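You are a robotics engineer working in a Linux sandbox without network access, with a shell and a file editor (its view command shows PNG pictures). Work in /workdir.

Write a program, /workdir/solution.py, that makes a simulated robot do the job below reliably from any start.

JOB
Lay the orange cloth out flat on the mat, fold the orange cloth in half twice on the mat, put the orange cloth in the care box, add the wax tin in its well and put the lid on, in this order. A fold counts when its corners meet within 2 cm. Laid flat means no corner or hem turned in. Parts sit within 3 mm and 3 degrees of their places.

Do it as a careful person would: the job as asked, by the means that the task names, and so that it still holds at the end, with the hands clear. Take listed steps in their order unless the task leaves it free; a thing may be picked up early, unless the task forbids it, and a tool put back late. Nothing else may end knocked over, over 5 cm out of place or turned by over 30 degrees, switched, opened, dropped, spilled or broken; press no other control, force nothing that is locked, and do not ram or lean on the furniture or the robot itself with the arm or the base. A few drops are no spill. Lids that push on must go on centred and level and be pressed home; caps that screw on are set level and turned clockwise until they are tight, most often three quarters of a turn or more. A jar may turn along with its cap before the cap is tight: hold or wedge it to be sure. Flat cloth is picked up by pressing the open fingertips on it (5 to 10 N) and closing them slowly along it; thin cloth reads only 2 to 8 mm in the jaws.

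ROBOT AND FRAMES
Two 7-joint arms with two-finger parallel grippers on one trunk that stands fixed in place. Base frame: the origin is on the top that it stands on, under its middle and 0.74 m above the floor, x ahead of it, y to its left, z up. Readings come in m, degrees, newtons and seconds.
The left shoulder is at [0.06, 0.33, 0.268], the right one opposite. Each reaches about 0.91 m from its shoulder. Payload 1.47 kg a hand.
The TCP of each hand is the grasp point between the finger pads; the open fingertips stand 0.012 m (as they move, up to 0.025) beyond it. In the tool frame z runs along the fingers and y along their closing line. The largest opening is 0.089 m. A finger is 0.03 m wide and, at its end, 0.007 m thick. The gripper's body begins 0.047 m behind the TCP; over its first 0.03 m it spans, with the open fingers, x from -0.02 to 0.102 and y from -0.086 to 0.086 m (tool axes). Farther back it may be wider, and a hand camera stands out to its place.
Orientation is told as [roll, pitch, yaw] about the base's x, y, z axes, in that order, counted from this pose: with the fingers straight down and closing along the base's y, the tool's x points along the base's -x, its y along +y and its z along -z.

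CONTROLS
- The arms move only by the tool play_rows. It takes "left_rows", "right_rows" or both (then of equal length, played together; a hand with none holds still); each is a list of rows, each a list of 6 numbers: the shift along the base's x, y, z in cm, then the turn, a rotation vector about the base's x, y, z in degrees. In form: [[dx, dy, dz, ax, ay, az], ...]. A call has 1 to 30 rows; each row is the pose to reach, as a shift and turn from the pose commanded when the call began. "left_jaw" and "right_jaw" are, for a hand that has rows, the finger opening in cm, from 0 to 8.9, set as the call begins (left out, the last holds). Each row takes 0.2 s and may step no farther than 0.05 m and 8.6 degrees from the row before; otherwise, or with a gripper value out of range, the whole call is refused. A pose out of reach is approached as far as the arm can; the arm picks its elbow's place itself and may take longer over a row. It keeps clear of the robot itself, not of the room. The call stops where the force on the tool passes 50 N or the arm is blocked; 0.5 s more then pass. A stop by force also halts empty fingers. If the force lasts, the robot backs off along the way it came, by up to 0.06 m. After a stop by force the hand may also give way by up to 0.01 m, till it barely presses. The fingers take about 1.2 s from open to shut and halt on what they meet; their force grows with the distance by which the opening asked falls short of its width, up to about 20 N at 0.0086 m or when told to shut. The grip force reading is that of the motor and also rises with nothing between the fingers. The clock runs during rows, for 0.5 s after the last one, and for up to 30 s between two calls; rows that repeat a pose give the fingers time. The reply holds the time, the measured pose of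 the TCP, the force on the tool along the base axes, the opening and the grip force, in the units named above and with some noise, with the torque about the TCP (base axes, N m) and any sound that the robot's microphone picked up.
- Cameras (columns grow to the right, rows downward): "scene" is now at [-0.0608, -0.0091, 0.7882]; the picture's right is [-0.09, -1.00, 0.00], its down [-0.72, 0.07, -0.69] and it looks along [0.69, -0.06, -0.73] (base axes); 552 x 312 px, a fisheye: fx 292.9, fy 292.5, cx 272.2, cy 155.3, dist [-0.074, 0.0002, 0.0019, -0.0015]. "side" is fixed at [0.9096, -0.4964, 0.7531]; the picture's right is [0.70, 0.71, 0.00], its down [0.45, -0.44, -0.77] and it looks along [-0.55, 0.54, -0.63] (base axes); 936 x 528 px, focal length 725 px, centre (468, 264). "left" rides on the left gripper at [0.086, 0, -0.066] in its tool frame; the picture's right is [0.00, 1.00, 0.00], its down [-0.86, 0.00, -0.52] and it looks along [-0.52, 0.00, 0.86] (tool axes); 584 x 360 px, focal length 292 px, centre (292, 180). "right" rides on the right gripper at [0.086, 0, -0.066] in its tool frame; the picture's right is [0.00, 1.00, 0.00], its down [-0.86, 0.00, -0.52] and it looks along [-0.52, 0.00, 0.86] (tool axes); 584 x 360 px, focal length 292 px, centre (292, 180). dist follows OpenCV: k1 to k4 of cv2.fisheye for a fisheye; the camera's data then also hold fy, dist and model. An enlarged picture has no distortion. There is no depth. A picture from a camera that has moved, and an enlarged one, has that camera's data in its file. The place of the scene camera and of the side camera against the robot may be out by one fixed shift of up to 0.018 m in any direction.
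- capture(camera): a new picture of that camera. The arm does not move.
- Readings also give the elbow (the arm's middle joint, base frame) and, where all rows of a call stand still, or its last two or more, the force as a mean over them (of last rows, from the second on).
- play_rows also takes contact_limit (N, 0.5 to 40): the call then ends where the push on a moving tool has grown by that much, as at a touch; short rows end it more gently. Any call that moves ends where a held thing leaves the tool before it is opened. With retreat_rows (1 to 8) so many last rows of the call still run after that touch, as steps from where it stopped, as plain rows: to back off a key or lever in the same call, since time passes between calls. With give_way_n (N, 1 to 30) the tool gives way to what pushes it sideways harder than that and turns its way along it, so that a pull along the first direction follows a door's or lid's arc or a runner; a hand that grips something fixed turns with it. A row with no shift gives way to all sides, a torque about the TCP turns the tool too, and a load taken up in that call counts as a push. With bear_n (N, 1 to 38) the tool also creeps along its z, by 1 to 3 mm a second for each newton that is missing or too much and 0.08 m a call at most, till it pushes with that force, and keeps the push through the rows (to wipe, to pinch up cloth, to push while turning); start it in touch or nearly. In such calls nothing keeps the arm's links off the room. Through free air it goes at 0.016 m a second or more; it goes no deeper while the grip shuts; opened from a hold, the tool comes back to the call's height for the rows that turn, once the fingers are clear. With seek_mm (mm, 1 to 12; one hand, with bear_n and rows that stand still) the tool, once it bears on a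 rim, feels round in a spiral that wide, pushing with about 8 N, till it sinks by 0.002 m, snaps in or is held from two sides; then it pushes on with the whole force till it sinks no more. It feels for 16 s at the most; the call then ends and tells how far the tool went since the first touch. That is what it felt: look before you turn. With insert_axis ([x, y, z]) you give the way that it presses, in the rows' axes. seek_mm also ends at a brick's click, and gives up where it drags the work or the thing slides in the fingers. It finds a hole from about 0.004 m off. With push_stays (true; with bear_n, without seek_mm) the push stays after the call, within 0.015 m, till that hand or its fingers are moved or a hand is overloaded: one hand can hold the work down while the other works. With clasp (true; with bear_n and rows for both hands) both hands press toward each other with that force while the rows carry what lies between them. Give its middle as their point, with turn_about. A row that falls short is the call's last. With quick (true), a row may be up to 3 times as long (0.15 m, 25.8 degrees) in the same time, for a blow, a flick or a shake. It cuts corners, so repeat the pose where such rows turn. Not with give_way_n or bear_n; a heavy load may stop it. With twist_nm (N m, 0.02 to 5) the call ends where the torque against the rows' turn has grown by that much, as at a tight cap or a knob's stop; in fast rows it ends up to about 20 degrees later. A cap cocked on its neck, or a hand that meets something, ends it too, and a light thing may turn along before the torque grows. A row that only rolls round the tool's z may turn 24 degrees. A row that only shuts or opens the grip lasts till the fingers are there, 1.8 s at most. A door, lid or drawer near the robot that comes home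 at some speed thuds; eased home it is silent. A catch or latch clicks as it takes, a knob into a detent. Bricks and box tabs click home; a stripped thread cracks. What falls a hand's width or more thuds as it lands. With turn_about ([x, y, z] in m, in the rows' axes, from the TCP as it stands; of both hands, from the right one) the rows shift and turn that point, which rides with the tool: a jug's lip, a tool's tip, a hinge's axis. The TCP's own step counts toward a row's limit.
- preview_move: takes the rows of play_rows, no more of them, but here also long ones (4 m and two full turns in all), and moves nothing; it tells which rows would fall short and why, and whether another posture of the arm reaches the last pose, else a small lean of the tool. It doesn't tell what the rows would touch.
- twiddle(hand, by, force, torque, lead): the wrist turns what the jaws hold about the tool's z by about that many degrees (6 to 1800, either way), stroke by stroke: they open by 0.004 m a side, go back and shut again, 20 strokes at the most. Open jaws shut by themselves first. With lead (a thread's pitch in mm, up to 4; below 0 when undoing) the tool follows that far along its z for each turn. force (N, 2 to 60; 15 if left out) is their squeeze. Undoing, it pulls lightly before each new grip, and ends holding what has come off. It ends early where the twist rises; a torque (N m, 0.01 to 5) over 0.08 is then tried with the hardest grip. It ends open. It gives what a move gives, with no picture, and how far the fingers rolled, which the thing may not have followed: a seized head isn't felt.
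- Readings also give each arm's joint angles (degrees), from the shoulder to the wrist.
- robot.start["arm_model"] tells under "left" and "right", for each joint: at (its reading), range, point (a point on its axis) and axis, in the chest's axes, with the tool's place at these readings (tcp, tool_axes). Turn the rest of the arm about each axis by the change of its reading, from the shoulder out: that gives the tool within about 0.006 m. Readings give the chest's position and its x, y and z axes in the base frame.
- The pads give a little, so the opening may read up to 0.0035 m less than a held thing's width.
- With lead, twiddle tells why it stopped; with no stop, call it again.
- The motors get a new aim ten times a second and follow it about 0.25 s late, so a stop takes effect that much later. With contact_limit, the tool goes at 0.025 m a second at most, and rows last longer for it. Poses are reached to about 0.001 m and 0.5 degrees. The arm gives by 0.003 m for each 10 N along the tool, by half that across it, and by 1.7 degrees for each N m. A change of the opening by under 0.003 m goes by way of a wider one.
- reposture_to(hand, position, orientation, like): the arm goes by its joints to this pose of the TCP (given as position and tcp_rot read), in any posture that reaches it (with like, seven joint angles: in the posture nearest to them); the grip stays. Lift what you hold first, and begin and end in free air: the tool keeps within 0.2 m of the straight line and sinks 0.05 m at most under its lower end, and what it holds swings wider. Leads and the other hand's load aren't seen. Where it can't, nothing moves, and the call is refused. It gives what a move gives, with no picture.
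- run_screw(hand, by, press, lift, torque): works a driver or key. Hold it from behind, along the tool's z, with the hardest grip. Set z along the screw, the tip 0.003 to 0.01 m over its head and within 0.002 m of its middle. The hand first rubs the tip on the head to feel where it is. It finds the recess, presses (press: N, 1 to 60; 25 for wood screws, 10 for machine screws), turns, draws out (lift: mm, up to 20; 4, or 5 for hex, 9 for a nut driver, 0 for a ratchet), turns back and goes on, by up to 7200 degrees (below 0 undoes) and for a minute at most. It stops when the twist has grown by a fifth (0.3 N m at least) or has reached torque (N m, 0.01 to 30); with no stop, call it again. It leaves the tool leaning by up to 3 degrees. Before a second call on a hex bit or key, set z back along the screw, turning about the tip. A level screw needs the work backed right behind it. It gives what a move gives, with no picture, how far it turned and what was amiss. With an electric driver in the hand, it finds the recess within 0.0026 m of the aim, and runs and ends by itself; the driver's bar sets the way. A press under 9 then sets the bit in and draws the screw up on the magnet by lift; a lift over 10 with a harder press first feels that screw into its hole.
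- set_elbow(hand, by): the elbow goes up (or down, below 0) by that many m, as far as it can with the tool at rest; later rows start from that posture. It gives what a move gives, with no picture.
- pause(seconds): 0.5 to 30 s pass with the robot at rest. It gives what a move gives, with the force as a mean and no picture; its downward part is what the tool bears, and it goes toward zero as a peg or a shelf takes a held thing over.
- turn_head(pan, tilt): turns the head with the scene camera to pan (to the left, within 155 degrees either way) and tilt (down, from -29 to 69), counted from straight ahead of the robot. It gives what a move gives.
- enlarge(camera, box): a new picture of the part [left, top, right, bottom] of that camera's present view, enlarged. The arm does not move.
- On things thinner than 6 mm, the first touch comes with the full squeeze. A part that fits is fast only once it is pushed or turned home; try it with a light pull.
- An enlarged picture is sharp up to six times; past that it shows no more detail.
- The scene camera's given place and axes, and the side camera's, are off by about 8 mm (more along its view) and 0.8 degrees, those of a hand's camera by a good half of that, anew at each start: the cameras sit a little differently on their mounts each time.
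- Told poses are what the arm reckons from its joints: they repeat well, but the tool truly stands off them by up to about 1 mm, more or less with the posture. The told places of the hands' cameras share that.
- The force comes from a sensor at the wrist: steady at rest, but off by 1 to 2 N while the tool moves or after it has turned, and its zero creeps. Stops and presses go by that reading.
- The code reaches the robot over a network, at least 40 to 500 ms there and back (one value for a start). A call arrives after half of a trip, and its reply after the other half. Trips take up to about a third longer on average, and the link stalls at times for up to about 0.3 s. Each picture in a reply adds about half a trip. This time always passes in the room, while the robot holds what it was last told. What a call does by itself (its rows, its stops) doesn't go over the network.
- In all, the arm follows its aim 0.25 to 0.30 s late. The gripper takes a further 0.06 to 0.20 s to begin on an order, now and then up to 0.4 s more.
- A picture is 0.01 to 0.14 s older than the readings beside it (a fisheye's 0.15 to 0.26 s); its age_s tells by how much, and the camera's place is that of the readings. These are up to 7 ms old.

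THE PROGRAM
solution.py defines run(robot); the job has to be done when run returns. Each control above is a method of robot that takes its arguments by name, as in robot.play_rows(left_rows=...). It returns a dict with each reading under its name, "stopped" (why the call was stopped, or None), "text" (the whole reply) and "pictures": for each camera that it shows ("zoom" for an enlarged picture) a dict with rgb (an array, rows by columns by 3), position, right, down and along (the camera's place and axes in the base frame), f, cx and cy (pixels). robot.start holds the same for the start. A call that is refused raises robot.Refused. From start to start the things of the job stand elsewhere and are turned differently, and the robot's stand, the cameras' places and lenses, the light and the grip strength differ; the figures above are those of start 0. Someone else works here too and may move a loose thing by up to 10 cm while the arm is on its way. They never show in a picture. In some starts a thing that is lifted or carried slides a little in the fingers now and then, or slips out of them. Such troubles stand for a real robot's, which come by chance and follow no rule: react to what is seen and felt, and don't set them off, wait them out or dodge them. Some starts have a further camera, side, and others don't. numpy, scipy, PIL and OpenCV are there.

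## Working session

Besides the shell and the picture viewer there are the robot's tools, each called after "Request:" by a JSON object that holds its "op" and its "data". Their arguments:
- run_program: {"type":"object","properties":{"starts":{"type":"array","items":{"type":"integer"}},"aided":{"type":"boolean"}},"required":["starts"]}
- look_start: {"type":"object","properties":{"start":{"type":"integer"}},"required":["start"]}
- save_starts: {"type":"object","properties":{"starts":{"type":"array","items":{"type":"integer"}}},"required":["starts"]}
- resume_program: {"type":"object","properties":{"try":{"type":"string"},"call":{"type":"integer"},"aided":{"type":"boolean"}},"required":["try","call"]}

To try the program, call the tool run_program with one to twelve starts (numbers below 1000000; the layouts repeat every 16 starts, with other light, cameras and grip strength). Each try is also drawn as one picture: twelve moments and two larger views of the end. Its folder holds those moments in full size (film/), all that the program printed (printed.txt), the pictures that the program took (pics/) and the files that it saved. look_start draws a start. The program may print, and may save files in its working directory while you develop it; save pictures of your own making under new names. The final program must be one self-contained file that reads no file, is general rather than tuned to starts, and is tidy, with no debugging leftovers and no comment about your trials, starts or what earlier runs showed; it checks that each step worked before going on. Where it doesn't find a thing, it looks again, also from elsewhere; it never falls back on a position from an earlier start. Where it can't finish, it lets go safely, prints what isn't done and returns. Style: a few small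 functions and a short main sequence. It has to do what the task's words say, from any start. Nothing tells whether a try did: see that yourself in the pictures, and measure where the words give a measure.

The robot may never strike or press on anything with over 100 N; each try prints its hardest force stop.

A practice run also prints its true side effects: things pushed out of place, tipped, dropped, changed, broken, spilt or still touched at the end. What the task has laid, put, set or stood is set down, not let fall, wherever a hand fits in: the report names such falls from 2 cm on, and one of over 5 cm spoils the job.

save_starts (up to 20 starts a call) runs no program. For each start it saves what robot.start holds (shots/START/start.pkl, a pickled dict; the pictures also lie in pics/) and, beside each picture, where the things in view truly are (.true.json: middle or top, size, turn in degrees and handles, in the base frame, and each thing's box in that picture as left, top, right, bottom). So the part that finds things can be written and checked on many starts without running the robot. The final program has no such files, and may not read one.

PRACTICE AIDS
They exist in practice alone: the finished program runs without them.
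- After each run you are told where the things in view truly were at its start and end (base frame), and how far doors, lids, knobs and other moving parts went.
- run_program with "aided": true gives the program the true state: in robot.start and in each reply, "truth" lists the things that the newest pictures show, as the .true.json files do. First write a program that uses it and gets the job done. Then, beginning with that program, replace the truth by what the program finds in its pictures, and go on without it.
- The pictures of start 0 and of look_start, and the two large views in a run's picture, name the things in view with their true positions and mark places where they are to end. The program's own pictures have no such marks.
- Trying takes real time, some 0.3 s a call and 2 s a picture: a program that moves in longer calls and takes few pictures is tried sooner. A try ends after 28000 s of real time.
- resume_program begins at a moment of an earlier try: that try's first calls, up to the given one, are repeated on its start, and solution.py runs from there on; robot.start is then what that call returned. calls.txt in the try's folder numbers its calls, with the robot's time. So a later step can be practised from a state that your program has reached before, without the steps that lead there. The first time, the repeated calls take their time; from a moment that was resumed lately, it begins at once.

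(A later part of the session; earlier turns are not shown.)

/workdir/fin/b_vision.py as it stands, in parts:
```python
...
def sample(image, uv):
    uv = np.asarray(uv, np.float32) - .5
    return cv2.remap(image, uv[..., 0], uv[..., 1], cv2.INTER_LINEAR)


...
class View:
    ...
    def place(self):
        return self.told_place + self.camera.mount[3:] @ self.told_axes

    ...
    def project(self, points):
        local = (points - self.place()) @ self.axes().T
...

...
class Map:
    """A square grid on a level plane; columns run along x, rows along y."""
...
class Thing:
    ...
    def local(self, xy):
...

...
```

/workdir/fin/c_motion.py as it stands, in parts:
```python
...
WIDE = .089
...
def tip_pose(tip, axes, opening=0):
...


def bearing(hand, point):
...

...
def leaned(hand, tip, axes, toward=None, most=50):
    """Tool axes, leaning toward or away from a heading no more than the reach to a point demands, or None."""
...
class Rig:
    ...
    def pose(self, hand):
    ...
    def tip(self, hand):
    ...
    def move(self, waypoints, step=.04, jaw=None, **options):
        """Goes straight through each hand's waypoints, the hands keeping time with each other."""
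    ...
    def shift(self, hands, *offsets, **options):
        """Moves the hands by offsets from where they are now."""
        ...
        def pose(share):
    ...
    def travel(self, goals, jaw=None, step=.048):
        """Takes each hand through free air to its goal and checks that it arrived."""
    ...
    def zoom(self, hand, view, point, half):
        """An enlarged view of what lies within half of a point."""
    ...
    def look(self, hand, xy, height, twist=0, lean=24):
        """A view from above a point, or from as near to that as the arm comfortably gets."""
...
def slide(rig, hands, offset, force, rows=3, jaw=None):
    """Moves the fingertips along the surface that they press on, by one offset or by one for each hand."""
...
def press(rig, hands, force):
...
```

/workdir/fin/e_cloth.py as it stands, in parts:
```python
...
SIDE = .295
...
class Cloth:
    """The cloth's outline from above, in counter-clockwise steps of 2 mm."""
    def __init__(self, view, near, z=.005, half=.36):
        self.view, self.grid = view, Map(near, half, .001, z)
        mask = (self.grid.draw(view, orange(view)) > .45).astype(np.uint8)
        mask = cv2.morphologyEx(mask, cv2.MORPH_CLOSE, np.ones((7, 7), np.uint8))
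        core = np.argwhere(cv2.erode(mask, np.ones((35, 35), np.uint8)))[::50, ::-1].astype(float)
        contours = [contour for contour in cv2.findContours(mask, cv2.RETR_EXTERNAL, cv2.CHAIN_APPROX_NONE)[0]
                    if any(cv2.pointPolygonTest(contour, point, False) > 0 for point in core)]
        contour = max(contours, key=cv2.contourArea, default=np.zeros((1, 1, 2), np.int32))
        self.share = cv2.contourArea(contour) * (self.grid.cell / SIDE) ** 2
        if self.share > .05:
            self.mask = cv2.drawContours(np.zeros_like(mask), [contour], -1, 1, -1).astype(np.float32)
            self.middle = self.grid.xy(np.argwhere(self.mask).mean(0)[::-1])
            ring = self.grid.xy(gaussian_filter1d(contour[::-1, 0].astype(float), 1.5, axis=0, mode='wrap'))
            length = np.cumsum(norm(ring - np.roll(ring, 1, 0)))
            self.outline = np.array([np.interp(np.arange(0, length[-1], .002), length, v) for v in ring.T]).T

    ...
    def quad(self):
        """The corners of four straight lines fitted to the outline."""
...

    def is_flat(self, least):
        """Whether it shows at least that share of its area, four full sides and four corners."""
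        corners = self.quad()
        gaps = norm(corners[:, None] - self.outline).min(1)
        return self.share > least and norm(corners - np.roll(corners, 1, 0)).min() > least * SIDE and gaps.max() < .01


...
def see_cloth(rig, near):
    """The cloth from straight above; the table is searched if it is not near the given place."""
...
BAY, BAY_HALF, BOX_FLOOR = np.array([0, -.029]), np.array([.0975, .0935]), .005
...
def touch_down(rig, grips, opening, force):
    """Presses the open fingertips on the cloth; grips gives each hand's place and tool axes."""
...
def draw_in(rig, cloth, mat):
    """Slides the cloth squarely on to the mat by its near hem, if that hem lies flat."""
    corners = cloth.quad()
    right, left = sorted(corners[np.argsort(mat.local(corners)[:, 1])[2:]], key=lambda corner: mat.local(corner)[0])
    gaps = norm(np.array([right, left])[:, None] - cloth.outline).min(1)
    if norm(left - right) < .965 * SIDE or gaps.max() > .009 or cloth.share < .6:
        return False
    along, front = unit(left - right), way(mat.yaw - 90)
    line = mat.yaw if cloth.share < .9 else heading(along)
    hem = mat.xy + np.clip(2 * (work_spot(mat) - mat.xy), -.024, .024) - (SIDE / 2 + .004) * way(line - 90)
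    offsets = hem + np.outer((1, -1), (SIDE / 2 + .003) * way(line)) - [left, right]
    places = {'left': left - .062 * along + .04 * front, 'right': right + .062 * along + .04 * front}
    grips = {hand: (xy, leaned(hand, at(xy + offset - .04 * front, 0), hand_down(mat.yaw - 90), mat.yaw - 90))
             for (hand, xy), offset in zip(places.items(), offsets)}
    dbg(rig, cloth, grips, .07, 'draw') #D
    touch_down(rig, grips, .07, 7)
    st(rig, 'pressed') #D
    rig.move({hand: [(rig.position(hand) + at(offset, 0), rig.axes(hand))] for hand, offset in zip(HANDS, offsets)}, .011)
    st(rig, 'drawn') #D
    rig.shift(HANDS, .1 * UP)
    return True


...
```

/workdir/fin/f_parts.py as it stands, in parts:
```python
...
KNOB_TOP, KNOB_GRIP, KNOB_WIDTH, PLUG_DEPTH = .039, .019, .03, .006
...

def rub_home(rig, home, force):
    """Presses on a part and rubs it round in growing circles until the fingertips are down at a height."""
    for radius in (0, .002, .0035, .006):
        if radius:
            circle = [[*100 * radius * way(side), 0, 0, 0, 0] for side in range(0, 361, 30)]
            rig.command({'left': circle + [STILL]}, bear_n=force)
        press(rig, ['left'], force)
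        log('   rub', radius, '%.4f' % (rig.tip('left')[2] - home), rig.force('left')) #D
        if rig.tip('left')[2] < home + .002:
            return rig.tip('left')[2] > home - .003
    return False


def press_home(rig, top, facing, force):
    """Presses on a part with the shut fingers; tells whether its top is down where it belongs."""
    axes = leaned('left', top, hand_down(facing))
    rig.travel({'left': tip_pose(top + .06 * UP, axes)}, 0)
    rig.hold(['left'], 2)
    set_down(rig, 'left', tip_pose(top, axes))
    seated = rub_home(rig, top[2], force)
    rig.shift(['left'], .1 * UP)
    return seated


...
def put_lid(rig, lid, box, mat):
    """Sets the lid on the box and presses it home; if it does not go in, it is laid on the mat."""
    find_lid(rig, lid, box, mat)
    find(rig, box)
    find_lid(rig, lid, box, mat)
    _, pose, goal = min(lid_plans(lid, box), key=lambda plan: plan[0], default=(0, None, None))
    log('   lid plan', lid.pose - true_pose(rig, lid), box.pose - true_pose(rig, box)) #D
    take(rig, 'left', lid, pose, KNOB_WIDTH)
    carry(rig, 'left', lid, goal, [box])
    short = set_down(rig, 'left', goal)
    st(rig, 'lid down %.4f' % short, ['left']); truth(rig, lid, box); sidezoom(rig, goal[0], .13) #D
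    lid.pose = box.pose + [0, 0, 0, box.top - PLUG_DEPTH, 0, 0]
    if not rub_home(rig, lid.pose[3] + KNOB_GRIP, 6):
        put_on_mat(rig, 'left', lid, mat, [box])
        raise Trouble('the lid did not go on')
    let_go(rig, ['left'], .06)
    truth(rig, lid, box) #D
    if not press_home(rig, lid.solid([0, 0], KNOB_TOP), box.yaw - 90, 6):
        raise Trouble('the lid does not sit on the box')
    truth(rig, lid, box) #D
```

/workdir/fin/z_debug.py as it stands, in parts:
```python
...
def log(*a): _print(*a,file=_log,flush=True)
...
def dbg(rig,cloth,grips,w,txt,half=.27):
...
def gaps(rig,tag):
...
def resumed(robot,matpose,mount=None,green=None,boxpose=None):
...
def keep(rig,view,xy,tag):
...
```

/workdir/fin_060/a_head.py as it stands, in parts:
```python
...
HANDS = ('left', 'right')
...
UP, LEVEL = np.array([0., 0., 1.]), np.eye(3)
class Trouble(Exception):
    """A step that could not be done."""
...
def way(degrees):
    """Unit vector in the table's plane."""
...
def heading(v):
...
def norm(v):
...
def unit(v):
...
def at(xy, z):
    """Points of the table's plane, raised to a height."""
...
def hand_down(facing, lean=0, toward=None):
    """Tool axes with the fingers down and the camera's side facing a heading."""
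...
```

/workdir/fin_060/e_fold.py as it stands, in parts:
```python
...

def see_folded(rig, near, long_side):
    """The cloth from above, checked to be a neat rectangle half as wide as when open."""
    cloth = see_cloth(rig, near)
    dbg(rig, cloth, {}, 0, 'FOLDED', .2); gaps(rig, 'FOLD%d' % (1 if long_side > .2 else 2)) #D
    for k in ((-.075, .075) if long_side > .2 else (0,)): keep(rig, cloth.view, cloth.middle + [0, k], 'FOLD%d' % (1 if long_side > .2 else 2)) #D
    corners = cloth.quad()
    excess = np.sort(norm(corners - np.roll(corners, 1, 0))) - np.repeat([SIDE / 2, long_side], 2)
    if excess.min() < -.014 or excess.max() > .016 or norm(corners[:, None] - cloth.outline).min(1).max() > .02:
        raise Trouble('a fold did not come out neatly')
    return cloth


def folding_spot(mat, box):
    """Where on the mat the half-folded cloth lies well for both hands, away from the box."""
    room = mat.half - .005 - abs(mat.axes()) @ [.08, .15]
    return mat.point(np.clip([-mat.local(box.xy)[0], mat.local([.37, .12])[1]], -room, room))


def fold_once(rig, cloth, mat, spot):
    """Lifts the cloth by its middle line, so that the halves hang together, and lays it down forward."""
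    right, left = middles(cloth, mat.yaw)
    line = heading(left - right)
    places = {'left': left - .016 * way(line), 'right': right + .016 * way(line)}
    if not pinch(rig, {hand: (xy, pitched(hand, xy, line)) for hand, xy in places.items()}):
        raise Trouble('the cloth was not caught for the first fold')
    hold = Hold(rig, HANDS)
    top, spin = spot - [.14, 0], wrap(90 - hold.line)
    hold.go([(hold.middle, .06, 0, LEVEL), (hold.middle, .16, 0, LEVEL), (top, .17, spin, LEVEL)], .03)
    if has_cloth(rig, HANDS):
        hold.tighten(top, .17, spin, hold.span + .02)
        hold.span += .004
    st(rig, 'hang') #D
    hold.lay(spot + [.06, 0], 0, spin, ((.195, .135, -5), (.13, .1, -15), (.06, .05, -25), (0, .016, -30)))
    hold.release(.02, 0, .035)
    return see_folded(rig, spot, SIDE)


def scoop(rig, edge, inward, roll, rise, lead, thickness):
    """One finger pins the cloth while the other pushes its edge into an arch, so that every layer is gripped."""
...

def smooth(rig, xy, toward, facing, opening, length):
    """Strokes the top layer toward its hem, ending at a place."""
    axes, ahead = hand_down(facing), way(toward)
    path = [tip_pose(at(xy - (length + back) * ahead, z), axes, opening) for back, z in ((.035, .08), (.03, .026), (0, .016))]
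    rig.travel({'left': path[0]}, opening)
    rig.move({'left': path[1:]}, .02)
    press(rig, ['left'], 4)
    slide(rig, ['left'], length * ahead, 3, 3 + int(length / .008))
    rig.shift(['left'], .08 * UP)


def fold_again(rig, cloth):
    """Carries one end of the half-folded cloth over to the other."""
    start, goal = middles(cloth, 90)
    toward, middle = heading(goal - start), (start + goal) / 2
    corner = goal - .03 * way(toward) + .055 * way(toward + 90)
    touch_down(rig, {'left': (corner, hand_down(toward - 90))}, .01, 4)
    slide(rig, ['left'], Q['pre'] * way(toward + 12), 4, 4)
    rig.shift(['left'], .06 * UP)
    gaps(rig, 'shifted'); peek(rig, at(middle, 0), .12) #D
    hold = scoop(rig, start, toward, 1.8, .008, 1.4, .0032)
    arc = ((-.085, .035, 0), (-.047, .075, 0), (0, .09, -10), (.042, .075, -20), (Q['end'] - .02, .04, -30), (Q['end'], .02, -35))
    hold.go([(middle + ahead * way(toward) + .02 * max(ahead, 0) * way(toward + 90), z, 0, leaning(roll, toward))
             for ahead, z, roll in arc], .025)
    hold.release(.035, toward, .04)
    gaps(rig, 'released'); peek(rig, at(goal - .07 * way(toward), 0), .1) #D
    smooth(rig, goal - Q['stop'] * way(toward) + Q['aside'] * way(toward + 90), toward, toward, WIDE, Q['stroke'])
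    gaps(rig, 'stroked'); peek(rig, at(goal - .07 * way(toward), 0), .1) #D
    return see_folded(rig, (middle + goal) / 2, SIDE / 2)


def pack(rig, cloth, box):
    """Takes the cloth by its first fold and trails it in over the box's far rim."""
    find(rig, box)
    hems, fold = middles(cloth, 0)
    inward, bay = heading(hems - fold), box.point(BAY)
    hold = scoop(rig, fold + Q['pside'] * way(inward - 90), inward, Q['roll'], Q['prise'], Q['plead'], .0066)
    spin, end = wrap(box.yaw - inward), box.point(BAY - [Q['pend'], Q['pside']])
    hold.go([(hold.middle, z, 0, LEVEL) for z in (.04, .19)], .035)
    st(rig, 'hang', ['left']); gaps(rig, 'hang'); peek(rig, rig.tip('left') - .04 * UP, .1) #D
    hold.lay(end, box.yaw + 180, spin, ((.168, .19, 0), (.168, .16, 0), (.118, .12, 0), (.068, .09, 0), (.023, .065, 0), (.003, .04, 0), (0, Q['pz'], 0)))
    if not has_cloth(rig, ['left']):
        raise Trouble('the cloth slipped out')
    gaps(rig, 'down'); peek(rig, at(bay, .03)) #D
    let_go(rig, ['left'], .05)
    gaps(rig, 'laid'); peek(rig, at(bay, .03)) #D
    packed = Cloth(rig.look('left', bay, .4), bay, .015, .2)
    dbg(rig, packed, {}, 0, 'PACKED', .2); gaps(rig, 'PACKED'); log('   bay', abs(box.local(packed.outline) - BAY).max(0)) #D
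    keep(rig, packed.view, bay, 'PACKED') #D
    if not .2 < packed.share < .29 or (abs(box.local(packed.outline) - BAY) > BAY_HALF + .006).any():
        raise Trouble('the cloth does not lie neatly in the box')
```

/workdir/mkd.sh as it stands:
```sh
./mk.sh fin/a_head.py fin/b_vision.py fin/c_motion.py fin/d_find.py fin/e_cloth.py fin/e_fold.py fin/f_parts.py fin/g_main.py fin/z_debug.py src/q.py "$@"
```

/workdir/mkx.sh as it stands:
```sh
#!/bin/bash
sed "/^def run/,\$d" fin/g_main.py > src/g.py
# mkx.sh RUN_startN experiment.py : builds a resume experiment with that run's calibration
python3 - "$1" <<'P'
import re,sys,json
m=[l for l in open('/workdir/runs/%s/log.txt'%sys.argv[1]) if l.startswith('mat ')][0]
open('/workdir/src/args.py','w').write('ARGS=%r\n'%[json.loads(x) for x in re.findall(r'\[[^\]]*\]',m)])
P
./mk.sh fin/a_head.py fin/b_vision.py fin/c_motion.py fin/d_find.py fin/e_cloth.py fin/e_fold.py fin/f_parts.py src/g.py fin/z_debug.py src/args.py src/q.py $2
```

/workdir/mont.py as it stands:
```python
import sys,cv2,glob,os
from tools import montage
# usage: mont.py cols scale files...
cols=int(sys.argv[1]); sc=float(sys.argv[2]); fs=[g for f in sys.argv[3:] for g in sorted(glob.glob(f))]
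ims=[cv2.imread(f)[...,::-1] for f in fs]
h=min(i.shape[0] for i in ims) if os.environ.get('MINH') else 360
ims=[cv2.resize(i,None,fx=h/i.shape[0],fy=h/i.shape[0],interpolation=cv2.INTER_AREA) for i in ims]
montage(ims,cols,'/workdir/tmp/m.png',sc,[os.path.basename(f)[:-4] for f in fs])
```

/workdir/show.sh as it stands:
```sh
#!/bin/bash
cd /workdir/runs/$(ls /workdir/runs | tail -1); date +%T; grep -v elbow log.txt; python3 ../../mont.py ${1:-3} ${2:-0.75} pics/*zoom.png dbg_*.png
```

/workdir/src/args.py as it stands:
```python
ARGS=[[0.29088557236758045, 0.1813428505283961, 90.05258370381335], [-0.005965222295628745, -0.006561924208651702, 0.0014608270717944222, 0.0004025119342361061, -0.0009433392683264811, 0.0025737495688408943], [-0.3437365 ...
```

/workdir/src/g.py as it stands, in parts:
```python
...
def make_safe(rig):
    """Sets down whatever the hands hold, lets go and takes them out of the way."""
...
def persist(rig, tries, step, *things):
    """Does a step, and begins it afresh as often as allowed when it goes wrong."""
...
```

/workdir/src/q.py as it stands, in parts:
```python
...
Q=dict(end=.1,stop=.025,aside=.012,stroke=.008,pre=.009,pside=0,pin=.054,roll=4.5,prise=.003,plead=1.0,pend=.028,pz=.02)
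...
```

View /workdir/tmp/m.png

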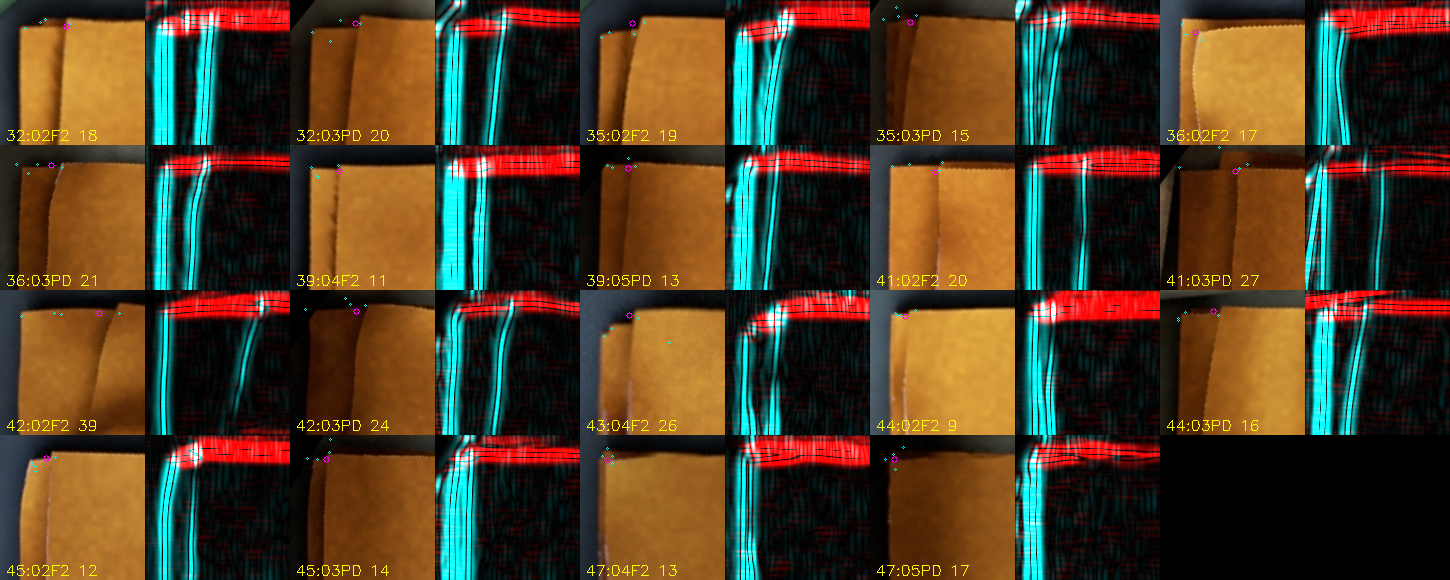

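```bash
cd /workdir; python3 - <<'E'
import re
p='fin/e_cloth.py'; s=open(p).read()
s=s.replace("        self.view, self.grid = view, Map(near, half, .001, z)\n","        self.view, self.z, self.grid = view, z, Map(near, half, .001, z)\n")
s=s.replace('''    def is_flat(self, least):''','''    def shortfall(self, toward):
        """The corner that lies farthest along a heading, and the way from the top layer's corner to it."""
        corners, steps = self.quad(), np.arange(-.008, .05, .0004)
        k = np.argmax(corners @ way(toward))
        sides = unit(corners[[k - 1, k - 3]] - corners[k])
        points = at(corners[k] + steps[:, None, None] * sides[0] + steps[:, None] * sides[1], self.z)
        grey, shorts = np.log(sample(self.view.rgb.mean(2).astype(np.float32), self.view.project(points)) + 5), []
        for image in (grey.T, grey):
            image = gaussian_filter1d(image, 6, axis=0)
            edge = abs(gaussian_filter1d(image, 1.5, order=1) - gaussian_filter1d(image, 5, order=1))
            sharp = edge[(steps > .007) & (steps < .027)] > 7 * np.median(edge[60:, 60:])
            shorts.append(max(np.median(np.where(sharp, steps, 0).max(1)) - .002, 0))
        return corners[k], -np.array(shorts) @ sides

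    def is_flat(self, least):''')
s=s.replace("""    touch_down(rig, grips, .07, 7)
""","""    touch_down(rig, grips, .07, 9)
""").replace("at(offset, 0), rig.axes(hand))] for hand, offset in zip(HANDS, offsets)}, .011)","at(offset, -.001), rig.axes(hand))] for hand, offset in zip(HANDS, offsets)}, .011)")
open(p,'w').write(s)
p='fin/e_fold.py'; s=open(p).read()
a=s.index('def smooth('); b=s.index('def fold_again')
s=s[:a]+'''def smooth(rig, xy, offset, opening):
    """Strokes the top layer by an offset, ending at a place."""
    axes, ahead = leaned('left', at(xy, .01), hand_down(heading(offset) - 180 * (offset @ way(bearing('left', xy)) < -.8 * norm(offset)))), unit(offset)
    path = [tip_pose(at(xy - offset - back * ahead, z), axes, opening) for back, z in ((.035, .09), (.03, .032), (0, .02))]
    rig.travel({'left': path[0]}, opening)
    rig.move({'left': path[1:]}, .02)
    press(rig, ['left'], 4)
    slide(rig, ['left'], offset, 3, 3 + int(norm(offset) / .008))
    rig.shift(['left'], .08 * UP)


def even_out(rig, near, z, toward):
    """Strokes the folded cloth's top layer until its corner meets the others, which lie along a heading."""
    for strokes_left in (2, 1, 0):
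        view = rig.look('left', near, .4)
        cloth = Cloth(rig.zoom('left', view, at(near, z), .13), near, z, .15)
        tag = 'FOLD2' if z < .01 else 'PACKED'; gaps(rig, tag); keep(rig, view, near, tag) #D
        if not .2 < cloth.share < .29:
            break
        corner, short = cloth.shortfall(toward)
        log('   short', short, 'share %.3f' % cloth.share) #D
        if norm(short) < (.008 if strokes_left else .013):
            return cloth
        if norm(short) > .024 or not strokes_left:
            break
        smooth(rig, corner + .04 * unit(cloth.middle - corner), short, .01)
    raise Trouble('the corners of the folded cloth do not meet')


'''+s[b:]
s=s.replace("""hand_down(heading(offset) - 180 * (offset @ way(bearing('left', xy)) < -.8 * norm(offset))))""","""hand_down(heading(offset)))""")
s=s.replace("""    smooth(rig, goal - Q['stop'] * way(toward) + Q['aside'] * way(toward + 90), toward, toward, WIDE, Q['stroke'])
""","""    smooth(rig, goal - Q['stop'] * way(toward) + Q['aside'] * way(toward + 90), Q['stroke'] * way(toward), WIDE)
""")
s=s.replace("""    return see_folded(rig, (middle + goal) / 2, SIDE / 2)
""","""    return check_size(even_out(rig, (middle + goal) / 2, .008, toward + 45), SIDE / 2)
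""")
a=s.index('def see_folded('); b=s.index('def folding_spot')
s=s[:a]+'''def check_size(cloth, long_side):
    """The cloth, checked to be a neat rectangle half as wide as when open."""
    corners = cloth.quad()
    excess = np.sort(norm(corners - np.roll(corners, 1, 0))) - np.repeat([SIDE / 2, long_side], 2)
    log('   excess', excess, norm(corners[:, None] - cloth.outline).min(1)) #D
    if excess.min() < -.014 or excess.max() > .016 or norm(corners[:, None] - cloth.outline).min(1).max() > .02:
        raise Trouble('a fold did not come out neatly')
    return cloth


'''+s[b:]
s=s.replace("""    return see_folded(rig, spot, SIDE)
""","""    half = see_cloth(rig, spot)
    dbg(rig, half, {}, 0, 'FOLDED', .2); gaps(rig, 'FOLD1') #D
    return check_size(half, SIDE)
""")
s=s.replace("""    hold = scoop(rig, start, toward, 1.8, .008, 1.4, .0032)
""","""    variant = VARIANTS[VARIANT[0] % len(VARIANTS)]; VARIANT[0] += 1; log('   variant', variant) #D
    hold = scoop(rig, start, toward, *variant, .001)
""")
a=s.index("    packed = Cloth(rig.look"); 
s=s[:a]+'''    packed = even_out(rig, bay, .015, box.yaw - 45)
    dbg(rig, packed, {}, 0, 'PACKED', .2); log('   bay', abs(box.local(packed.outline) - BAY).max(0)) #D
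    if (abs(box.local(packed.outline) - BAY) > BAY_HALF + .006).any():
        raise Trouble('the cloth does not lie neatly in the box')

'''
open(p,'w').write(s)
E
cat src/q.py; cat >> src/q.py <<'E'
import os
VARIANTS=[(2.5,.003,1.0),(2.5,.005,1.2),(4.,.005,1.0)]; VARIANT=[os.urandom(1)[0]]
E
cat src/x1.py; cat > src/x4.py <<'E'
def run(robot):
    rig,mat,box,lid,tin=resumed(robot,*ARGS[:4]); lid.pose[:3]=ARGS[4][:3]; tin.pose[:2]=ARGS[5][:2]
    cloth=Cloth(rig.view('left'),[.37,.14])
    cloth=check_size(even_out(rig,cloth.middle,.008,135),SIDE/2)
    try: pack(rig,cloth,box)
    except Trouble as t: log('TROUBLE',t)
    persist(rig,8,put_tin,tin,box,lid,mat); log('DONE tin')
    persist(rig,8,put_lid,lid,box,mat); log('DONE lid')
    make_safe(rig)
E
./mkx.sh 057_start18 src/x4.py; python3 undef.py x; cat src/args.py
```

```text
MOVES=24
Q=dict(end=.1,stop=.025,aside=.012,stroke=.008,pre=.009,pside=0,pin=.054,roll=4.5,prise=.003,plead=1.0,pend=.028,pz=.02)
PEEK=False
def run(robot):
    rig,mat,box,lid,tin=resumed(robot,*ARGS[:4])
    box.yaws = box.yaw + np.arange(-30, 31, 3)
    view=rig.view('left'); cloth=Cloth(view,folding_spot(mat,box)); gaps(rig,'FOLD2')
    rig.zoom('left',view,at(cloth.middle,.01),.1)
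    view=rig.look('left',cloth.middle,.3); rig.zoom('left',view,at(cloth.middle,.01),.1)
    try: pack(rig,cloth,box)
    except Trouble as t: log('TROUBLE',t)
    view=rig.view('left'); rig.zoom('left',view,at(box.point(BAY),.01),.115)
20:22:13
unused ['MOVES', 'chain', 'quick', 'run', 'stow_cloth']
ARGS=[[0.40192388467322904, 0.06350217097811976, 45.05899210678501], [-0.005199478533672242, 0.004052887157676313, -0.003315289453266175, 0.0007878916129504355, 0.0013715887099242615, -0.005477833636383842], [-0.36053773760795593, -0.1770295649766922], [0.6596743225929627, 0.2652263833656532, 45.056654388232815], [0.485, 0.5800000000000002, 144.0], [0.235, 0.33000000000000007, 0.0]]
```

```bash
cd /workdir; python3 - <<'E'
p='fin/e_fold.py'; s=open(p).read()
s=s.replace("def smooth(rig, xy, offset, opening):","def smooth(rig, xy, offset, facing, opening):").replace("hand_down(heading(offset)))","hand_down(facing))")
s=s.replace("short, .01)","short, toward - 45, .01)").replace("Q['stroke'] * way(toward), WIDE)","Q['stroke'] * way(toward), toward, WIDE)")
open(p,'w').write(s)
E
./mkx.sh 057_start18 src/x4.py
```

```text
20:22:29
```

Request:
{"op": "resume_program", "data": {"try": "057_start18", "call": 142, "aided": true}}

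```text
start 18: the program ran to its end; ended at 694 s after 225 calls; force stops 0; side effects: none; picture: runs/064_start18/film.png
truly, at the start (base frame, m): orange cloth middle [0.18, -0.14, 0.021], its own corners [[0.123, -0.242, 0.001], [0.181, -0.156, 0.001], [0.136, -0.042, 0.001], [0.274, -0.172, 0.001]], 27% lying open; mat top [0.403, 0.064, 0.003], turned 45.0 degrees; care box top [0.681, 0.245, 0.005], turned 45.0 degrees; wax tin middle [0.237, 0.33, 0.016], turned 64.0 degrees; box lid middle [0.488, 0.581, 0.02], turned 144.0 degrees; oil flask middle [0.57, 0.312, 0.018], turned 45.0 degrees; care box middle [0.66, 0.266, 0.028], turned 45.0 degrees
truly, at the end (base frame, m): orange cloth middle [0.689, 0.233, 0.009], its own corners [[0.787, 0.238, 0.006], [0.785, 0.233, 0.015], [0.789, 0.224, 0.007], [0.788, 0.226, 0.006]], 27% lying open; mat top [0.403, 0.064, 0.003], turned 45.0 degrees; care box top [0.676, 0.245, 0.005], turned 43.0 degrees; wax tin middle [0.639, 0.382, 0.021], turned 18.0 degrees; box lid middle [0.655, 0.266, 0.07], turned 43.0 degrees; oil flask middle [0.564, 0.313, 0.018], turned 44.0 degrees
```

```bash
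cd /workdir; ./show.sh 3 .5 | cut -c1-260
```

```text
20:32:35
   gaps FOLD2 [[295, 211, 4], [290, 203, 12], [293, 208, 7], [297, 211, 6]] [12, 5, 3, 8, 12, 5] 0.28 0.021
   short [-0.0017  0.0056] share 0.251
   excess [-0.0038 -0.0031  0.002   0.0047] [0.0046 0.0008 0.0019 0.0005]
   sight care box [('1.00', array([ 0.6594,  0.265 , 45.0382,  0.    ,  0.    ,  0.    ]))]
   found care box [-0.0006 -0.001   0.0382  0.      0.      0.    ]
   pinned [0.4177 0.1385 0.0045] F[-0.2, 3.0, 7.6] o=0.0592 t 346.7 # 13
   arched [0.4082 0.1381 0.0051] F[2.9, 0.6, 5.9] o=0.0344 t 352.5 # 17
   scooped [0.389  0.136  0.0116] F[-5.1, -1.3, 11.6] o=0.0088 t 357.4 # 20
   gaps scooped [[295, 211, 4], [291, 202, 12], [293, 209, 7], [295, 210, 6]] [13, 4, 2, 9, 11, 2] 0.2 0.04
   hang [0.39   0.1386 0.1852] F[-0.2, 0.3, -0.7] o=0.0084 t 359.9 # 22
   gaps hang [[386, 197, 67], [359, 197, 87], [370, 210, 86], [387, 205, 80]] [34, 28, 15, 17, 30, 19] 0.09 0.214
   gaps down [[776, 251, 6], [773, 244, 13], [779, 234, 10], [776, 238, 6]] [10, 18, 13, 12, 10, 6] 0.2 0.049
   gaps laid [[776, 251, 6], [774, 246, 12], [779, 235, 9], [777, 238, 6]] [8, 17, 13, 12, 10, 5] 0.27 0.02
   gaps PACKED [[776, 251, 6], [774, 246, 12], [779, 235, 9], [777, 238, 6]] [8, 17, 13, 12, 10, 5] 0.27 0.02
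   short [ 0.0082 -0.0055] share 0.248
   gaps PACKED [[784, 246, 6], [782, 241, 12], [787, 230, 9], [784, 233, 6]] [8, 17, 13, 12, 10, 5] 0.27 0.02
   short [ 0.0078 -0.0054] share 0.248
   gaps PACKED [[791, 241, 6], [789, 237, 12], [794, 226, 8], [792, 229, 6]] [7, 15, 12, 13, 10, 4] 0.27 0.02
   short [0.0014 0.0009] share 0.241
#0 call 58 t 406 PACKED share 0.241
   own  [[0.791, 0.241, 0.006], [0.789, 0.237, 0.012], [0.794, 0.226, 0.008], [0.792, 0.229, 0.006]] 0.27 0.02
   quad [0.143  0.1439 0.143  0.148 ] [0.0014 0.0012 0.0024 0.0027]
   bay [0.0774 0.0861]
   sight care box [('1.00', array([ 0.6595,  0.2654, 45.0766,  0.    ,  0.    ,  0.    ]))]
   found care box [-0.0005 -0.0006  0.0766  0.      0.      0.    ]
   sight wax tin [('0.93', array([ 0.2371,  0.3301, -1.0206,  0.    ,  0.    ,  0.    ]))]
   found wax tin [  0.0001   0.0001 -65.0206   0.       0.       0.    ]
   tin plan left (np.float64(0.021829358818039553), array([-0.0001,  0.2618,  0.    ])) True
   sight wax tin [('0.83', array([ 0.2368,  0.33  , 65.6824,  0.    ,  0.    ,  0.    ])), ('0.85', array([ 0.2367,  0.33  , 33.5895,  0.    ,  0.    ,  0.    ]))]
   last look [-0.0004 -0.0001] [ -0.0003  -0.     -30.4105   0.       0.       0.    ]
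   took [0.2368 0.3304 0.0226] F[0.2, 0.1, 0.6] o=0.0456 t 424.4 # 69
      true {'centre': [0.238, 0.33, 0.016], 'size': [0.046, 0.046, 0.032], 'yaw': 64.0, 'tilt': 0, 'foot_top_z': [0.0, 0.032]} 
   carried [0.6332 0.3747 0.0965] F[0.1, 0.1, -0.4] o=0.0456 t 431.5 # 72
      true {'centre': [0.635, 0.376, 0.091], 'size': [0.046, 0.046, 0.032], 'yaw': 18.0, 'tilt': 20, 'foot_top_z': [0.065, 0.116]} 
   tin down 0.0019 [0.6335 0.3742 0.0374] F[-0.2, -0.1, 2.8] o=0.0456 t 435.3 # 75
      true {'centre': [0.636, 0.375, 0.032], 'size': [0.046, 0.046, 0.032], 'yaw': 18.0, 'tilt': 20, 'foot_top_z': [0.006, 0.057]} in box [-0.0072 -0.0023] yaw -27.0
      true {'centre': [0.641, 0.381, 0.021], 'size': [0.046, 0.046, 0.032], 'yaw': 20.0, 'tilt': 0, 'foot_top_z': [0.005, 0.037]} in box [ 0.0006 -0.0015] yaw -25.0
   rub 0 -0.0009 [-2.1  0.1  5.9]
      true {'centre': [0.641, 0.381, 0.021], 'size': [0.046, 0.046, 0.032], 'yaw': 20.0, 'tilt': 0, 'foot_top_z': [0.005, 0.037]} in box [-0.0001 -0.0008] yaw -25.0
DONE tin
      face 1.00 0.012
   sight lid [('1.00', array([  0.487 ,   0.5798, 144.327 ,  -0.0007,   0.0005,   0.0015]))]
   found lid [-0.001  -0.0012  0.327  -0.0007  0.0005  0.0015]
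   print lid [np.float32(16.484669), np.float32(9.986428)]
   sight care box [('1.00', array([ 0.6594,  0.2651, 45.0507,  0.    ,  0.    ,  0.    ]))]
   found care box [-0.0016 -0.0009  0.0507  0.      0.      0.    ]
      face 1.00 0.012
   sight lid [('1.00', array([  0.487 ,   0.5799, 144.344 ,  -0.001 ,   0.0012,   0.0002]))]
   found lid [-0.001  -0.0011  0.344  -0.001   0.0012  0.0002]
   print lid [np.float32(17.447067), np.float32(10.631438)]
   lid plan [-0.001  -0.0011  0.344   0.      0.      0.    ] [-0.0016 -0.0009  0.0507  0.      0.      0.    ]
   took [0.4872 0.5801 0.0191] F[0.1, -0.3, 0.3] o=0.0296 t 472.1 # 99
      true {'centre': [0.488, 0.581, 0.02], 'size': [0.211, 0.262, 0.039], 'yaw': 144.0, 'tilt': 0, 'foot_top_z': [0.0, 0.039]} 
   carried [0.66   0.2646 0.0923] F[0.2, -0.1, -3.3] o=0.0296 t 479.6 # 102
      true {'centre': [0.658, 0.267, 0.09], 'size': [0.211, 0.262, 0.039], 'yaw': 42.0, 'tilt': 0, 'foot_top_z': [0.069, 0.11]} 
   STOP #105 483.0 stopped in row 5 (left hand): the force on the tool changed by as much as was asked; the commanded pose now lies on the row's line
   lid down 0.0090 [0.6598 0.2647 0.078 ] F[-0.4, -0.1, -2.5] o=0.0296 t 483.0 # 105
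      true {'centre': [0.657, 0.267, 0.076], 'size': [0.211, 0.262, 0.039], 'yaw': 42.0, 'tilt': 0, 'foot_top_z': [0.056, 0.095]} in box [-0.0021  0.0035] yaw -3.0
   rub 0 0.0090 [-2.7 -0.7  3.7]
   rub 0.002 0.0091 [ 0.7 -0.8  2.9]
   rub 0.0035 0.0083 [-0.8 -2.4  3.6]
   rub 0.006 0.0022 [ 1.1 -1.   3.9]
   carried [0.3623 0.0165 0.054 ] F[-0.2, 0.4, -2.9] o=0.0296 t 511.7 # 120
      true {'centre': [0.362, 0.02, 0.052], 'size': [0.211, 0.262, 0.039], 'yaw': 3.0, 'tilt': 0, 'foot_top_z': [0.031, 0.072]} 
   STOP #123 515.1 stopped in row 4 (left hand): the force on the tool changed by as much as was asked; the commanded pose now lies on the row's line
TROUBLE put_lid 518.7 the lid did not go on
      face 1.00 0.016
   sight lid [('1.00', array([0.3621, 0.0194, 2.6117, 0.003 , 0.0013, 0.0014]))]
   found lid [-0.0009 -0.0006 -0.3883  0.003   0.0013  0.0014]
   print lid [np.float32(15.791732), np.float32(9.7044)]
   sight care box [('1.00', array([ 0.6559,  0.2656, 44.1214,  0.    ,  0.    ,  0.    ]))]
   found care box [-0.0011 -0.0004  0.1214  0.      0.      0.    ]
      face 1.00 0.016
   sight lid [('1.00', array([0.362 , 0.0192, 2.5747, 0.0029, 0.0018, 0.0009]))]
   found lid [-0.001  -0.0008 -0.4253  0.0029  0.0018  0.0009]
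   print lid [np.float32(15.578565), np.float32(9.73555)]
   lid plan [-0.001  -0.0008 -0.4253  0.003   0.      0.    ] [-0.0011 -0.0004  0.1214  0.      0.      0.    ]
   took [0.3618 0.0202 0.0222] F[0.3, 0.5, 0.2] o=0.0296 t 549.2 # 140
      true {'centre': [0.362, 0.02, 0.023], 'size': [0.211, 0.262, 0.039], 'yaw': 2.0, 'tilt': 0, 'foot_top_z': [0.003, 0.042]} 
   STOP #143 552.0 stopped in row 1 (left hand): the held thing left the tool; the commanded pose is now the measured one
   carried [0.3618 0.0198 0.0525] F[0.4, 0.0, 0.2] o=0.0000 t 552.0 # 143
      true {'centre': [0.363, 0.018, 0.023], 'size': [0.211, 0.262, 0.039], 'yaw': 2.0, 'tilt': 0, 'foot_top_z': [0.003, 0.042]} 
TROUBLE put_lid 552.0 the lid did not stay in the hand
      face 1.00 0.016
   sight lid [('1.00', array([ 0.362 ,  0.0182,  2.4316,  0.0029,  0.0018, -0.0008]))]
   found lid [-0.001   0.0002  0.4316  0.0029  0.0018 -0.0008]
   print lid [np.float32(15.631229), np.float32(9.704613)]
   sight care box [('1.00', array([ 0.6558,  0.2658, 44.1249,  0.    ,  0.    ,  0.    ]))]
   found care box [-0.0012 -0.0002  0.1249  0.      0.      0.    ]
      face 1.00 0.016
   sight lid [('1.00', array([ 0.3625,  0.0184,  2.443 ,  0.0029,  0.0018, -0.0003]))]
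   found lid [-0.0005  0.0004  0.443   0.0029  0.0018 -0.0003]
   print lid [np.float32(15.883367), np.float32(9.790175)]
   lid plan [-0.0005  0.0004  0.443   0.003   0.      0.    ] [-0.0012 -0.0002  0.1249  0.      0.      0.    ]
   took [0.3624 0.019  0.0217] F[-0.5, 0.8, 0.4] o=0.0296 t 583.2 # 159
      true {'centre': [0.363, 0.019, 0.023], 'size': [0.211, 0.262, 0.039], 'yaw': 2.0, 'tilt': 0, 'foot_top_z': [0.003, 0.042]} 
   carried [0.6556 0.2652 0.0924] F[-0.1, 0.0, -2.8] o=0.0296 t 589.6 # 162
      true {'centre': [0.656, 0.265, 0.09], 'size': [0.211, 0.262, 0.039], 'yaw': 43.0, 'tilt': 1, 'foot_top_z': [0.068, 0.111]} 
   STOP #165 594.0 stopped in row 5 (left hand): the force on the tool changed by as much as was asked; the commanded pose now lies on the row's line
   lid down 0.0077 [0.6556 0.266  0.0767] F[0.0, 0.7, -2.0] o=0.0296 t 594.0 # 165
      true {'centre': [0.656, 0.266, 0.074], 'size': [0.211, 0.262, 0.039], 'yaw': 43.0, 'tilt': 1, 'foot_top_z': [0.053, 0.095]} in box [-0.0007  0.0007] yaw -1.0
   rub 0 0.0050 [-2.6  0.8  3.9]
   rub 0.002 0.0028 [-1.5  0.3  4. ]
   rub 0.0035 0.0026 [-1.8  0.3  4.5]
   rub 0.006 0.0023 [ 2.1 -0.5  3. ]
   carried [0.3641 0.0161 0.0548] F[0.4, 0.4, -2.6] o=0.0296 t 622.4 # 181
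      true {'centre': [0.364, 0.016, 0.051], 'size': [0.211, 0.262, 0.039], 'yaw': 2.0, 'tilt': 6, 'foot_top_z': [0.015, 0.087]} 
   STOP #184 625.9 stopped in row 4 (left hand): the force on the tool changed by as much as was asked; the commanded pose now lies on the row's line
TROUBLE put_lid 629.6 the lid did not go on
      face 1.00 0.015
   sight lid [('1.00', array([ 0.3627,  0.0164,  2.3566,  0.0028,  0.0041, -0.0013]))]
   found lid [-0.0003 -0.0006  0.3566  0.0028  0.0041 -0.0013]
   print lid [np.float32(16.666668), np.float32(10.292939)]
   sight care box [('0.99', array([ 0.6547,  0.2655, 43.4413,  0.    ,  0.    ,  0.    ]))]
   found care box [-0.0013 -0.0005  0.4413  0.      0.      0.    ]
      face 1.00 0.015
   sight lid [('1.00', array([0.3628, 0.0164, 2.3921, 0.0028, 0.0035, 0.0005]))]
   found lid [-0.0002 -0.0006  0.3921  0.0028  0.0035  0.0005]
   print lid [np.float32(17.447958), np.float32(10.71353)]
   lid plan [-0.0002 -0.0006  0.3921  0.003   0.      0.    ] [-0.0013 -0.0005  0.4413  0.      0.      0.    ]
   took [0.3629 0.0168 0.0217] F[0.1, 1.2, 0.6] o=0.0296 t 657.3 # 200
      true {'centre': [0.363, 0.017, 0.023], 'size': [0.211, 0.262, 0.039], 'yaw': 2.0, 'tilt': 0, 'foot_top_z': [0.003, 0.042]} 
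   carried [0.6554 0.2656 0.0916] F[0.1, -0.1, -2.4] o=0.0296 t 662.9 # 203
      true {'centre': [0.655, 0.266, 0.093], 'size': [0.211, 0.262, 0.039], 'yaw': 44.0, 'tilt': 0, 'foot_top_z': [0.072, 0.113]} 
   lid down -0.0004 [0.6551 0.2656 0.0686] F[0.5, -0.2, -2.3] o=0.0296 t 666.3 # 206
      true {'centre': [0.655, 0.266, 0.07], 'size': [0.211, 0.262, 0.039], 'yaw': 43.0, 'tilt': 0, 'foot_top_z': [0.05, 0.089]} in box [-0.0007  0.0007] yaw 0.0
   rub 0 -0.0006 [-0.7  0.6  3.3]
      true {'centre': [0.655, 0.266, 0.07], 'size': [0.211, 0.262, 0.039], 'yaw': 43.0, 'tilt': 0, 'foot_top_z': [0.05, 0.089]} in box [-0.0007  0.0007] yaw 0.0
   rub 0 -0.0011 [-3.7  0.1  6.8]
      true {'centre': [0.655, 0.266, 0.07], 'size': [0.211, 0.262, 0.039], 'yaw': 43.0, 'tilt': 0, 'foot_top_z': [0.05, 0.089]} in box [-0.0007  0.0007] yaw 0.0
DONE lid
```

```bash
cd /workdir; python3 - <<'E'
p='fin/e_fold.py'; s=open(p).read()
a=s.index('def even_out('); b=s.index('def fold_again')
s=s[:a]+'''def see_quarter(rig, near, z, toward):
    """A close view of the twice-folded cloth, its free corner and how far the top layer falls short of that."""
    view = rig.look('left', near, .4)
    cloth = Cloth(rig.zoom('left', view, at(near, z), .13), near, z, .15)
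    tag = 'FOLD2' if z < .01 else 'PACKED'; gaps(rig, tag); keep(rig, view, near, tag) #D
    if not .2 < cloth.share < .29:
        raise Trouble('the cloth does not lie folded twice')
    log('   short', cloth.shortfall(toward)[1], 'share %.3f' % cloth.share) #D
    return check_size(cloth, SIDE / 2), *cloth.shortfall(toward)


def even_out(rig, near, toward):
    """Strokes the top layer until its corner meets the others, which lie along a heading."""
    for strokes_left in (2, 1, 0):
        cloth, corner, short = see_quarter(rig, near, .008, toward)
        if norm(short) < (.009 if strokes_left else .013):
            return cloth
        if norm(short) > .022 or not strokes_left:
            raise Trouble('the corners of the folded cloth do not meet')
        smooth(rig, corner + .04 * unit(cloth.middle - corner), short - .002 * unit(short), toward - 45, .01)


'''+s[b:]
s=s.replace("check_size(even_out(rig, (middle + goal) / 2, .008, toward + 45), SIDE / 2)","even_out(rig, (middle + goal) / 2, toward + 45)")
s=s.replace("axes, ahead = leaned('left', at(xy, .01), hand_down(facing)), unit(offset)","axes, ahead = hand_down(facing), unit(offset)")
s=s.replace("((.035, .09), (.03, .032), (0, .02))","((.035, .08), (.03, .028), (0, .017))")
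s=s.replace("    packed = even_out(rig, bay, .015, box.yaw - 45)\n","    packed, _, short = see_quarter(rig, bay, .015, box.yaw - 45)\n")
s=s.replace("    if (abs(box.local(packed.outline) - BAY) > BAY_HALF + .006).any():","    if norm(short) > .014 or (abs(box.local(packed.outline) - BAY) > BAY_HALF + .006).any():")
open(p,'w').write(s)
p='fin/f_parts.py'; s=open(p).read()
s=s.replace("def rub_home(rig, home, force):","def rub_home(rig, home, force, slack=.002):").replace("if rig.tip('left')[2] < home + .002:","if rig.tip('left')[2] < home + slack:")
s=s.replace("rub_home(rig, lid.pose[3] + KNOB_GRIP, 6)","rub_home(rig, lid.pose[3] + KNOB_GRIP, 6, .004)")
open(p,'w').write(s)
p='fin/g_main.py'; s=open(p).read()
s=s.replace("            make_safe(rig)\n            if not left:","            make_safe(rig)\n            if 'come to lie' in str(trouble): raise #D\n            if not left:")
open(p,'w').write(s)
E
sed -i 's/MOVES=24/MOVES=30/' src/q.py; ./mkd.sh; python3 undef.py x
```

```text
20:33:11
unused ['chain', 'quick', 'resumed', 'run']
```

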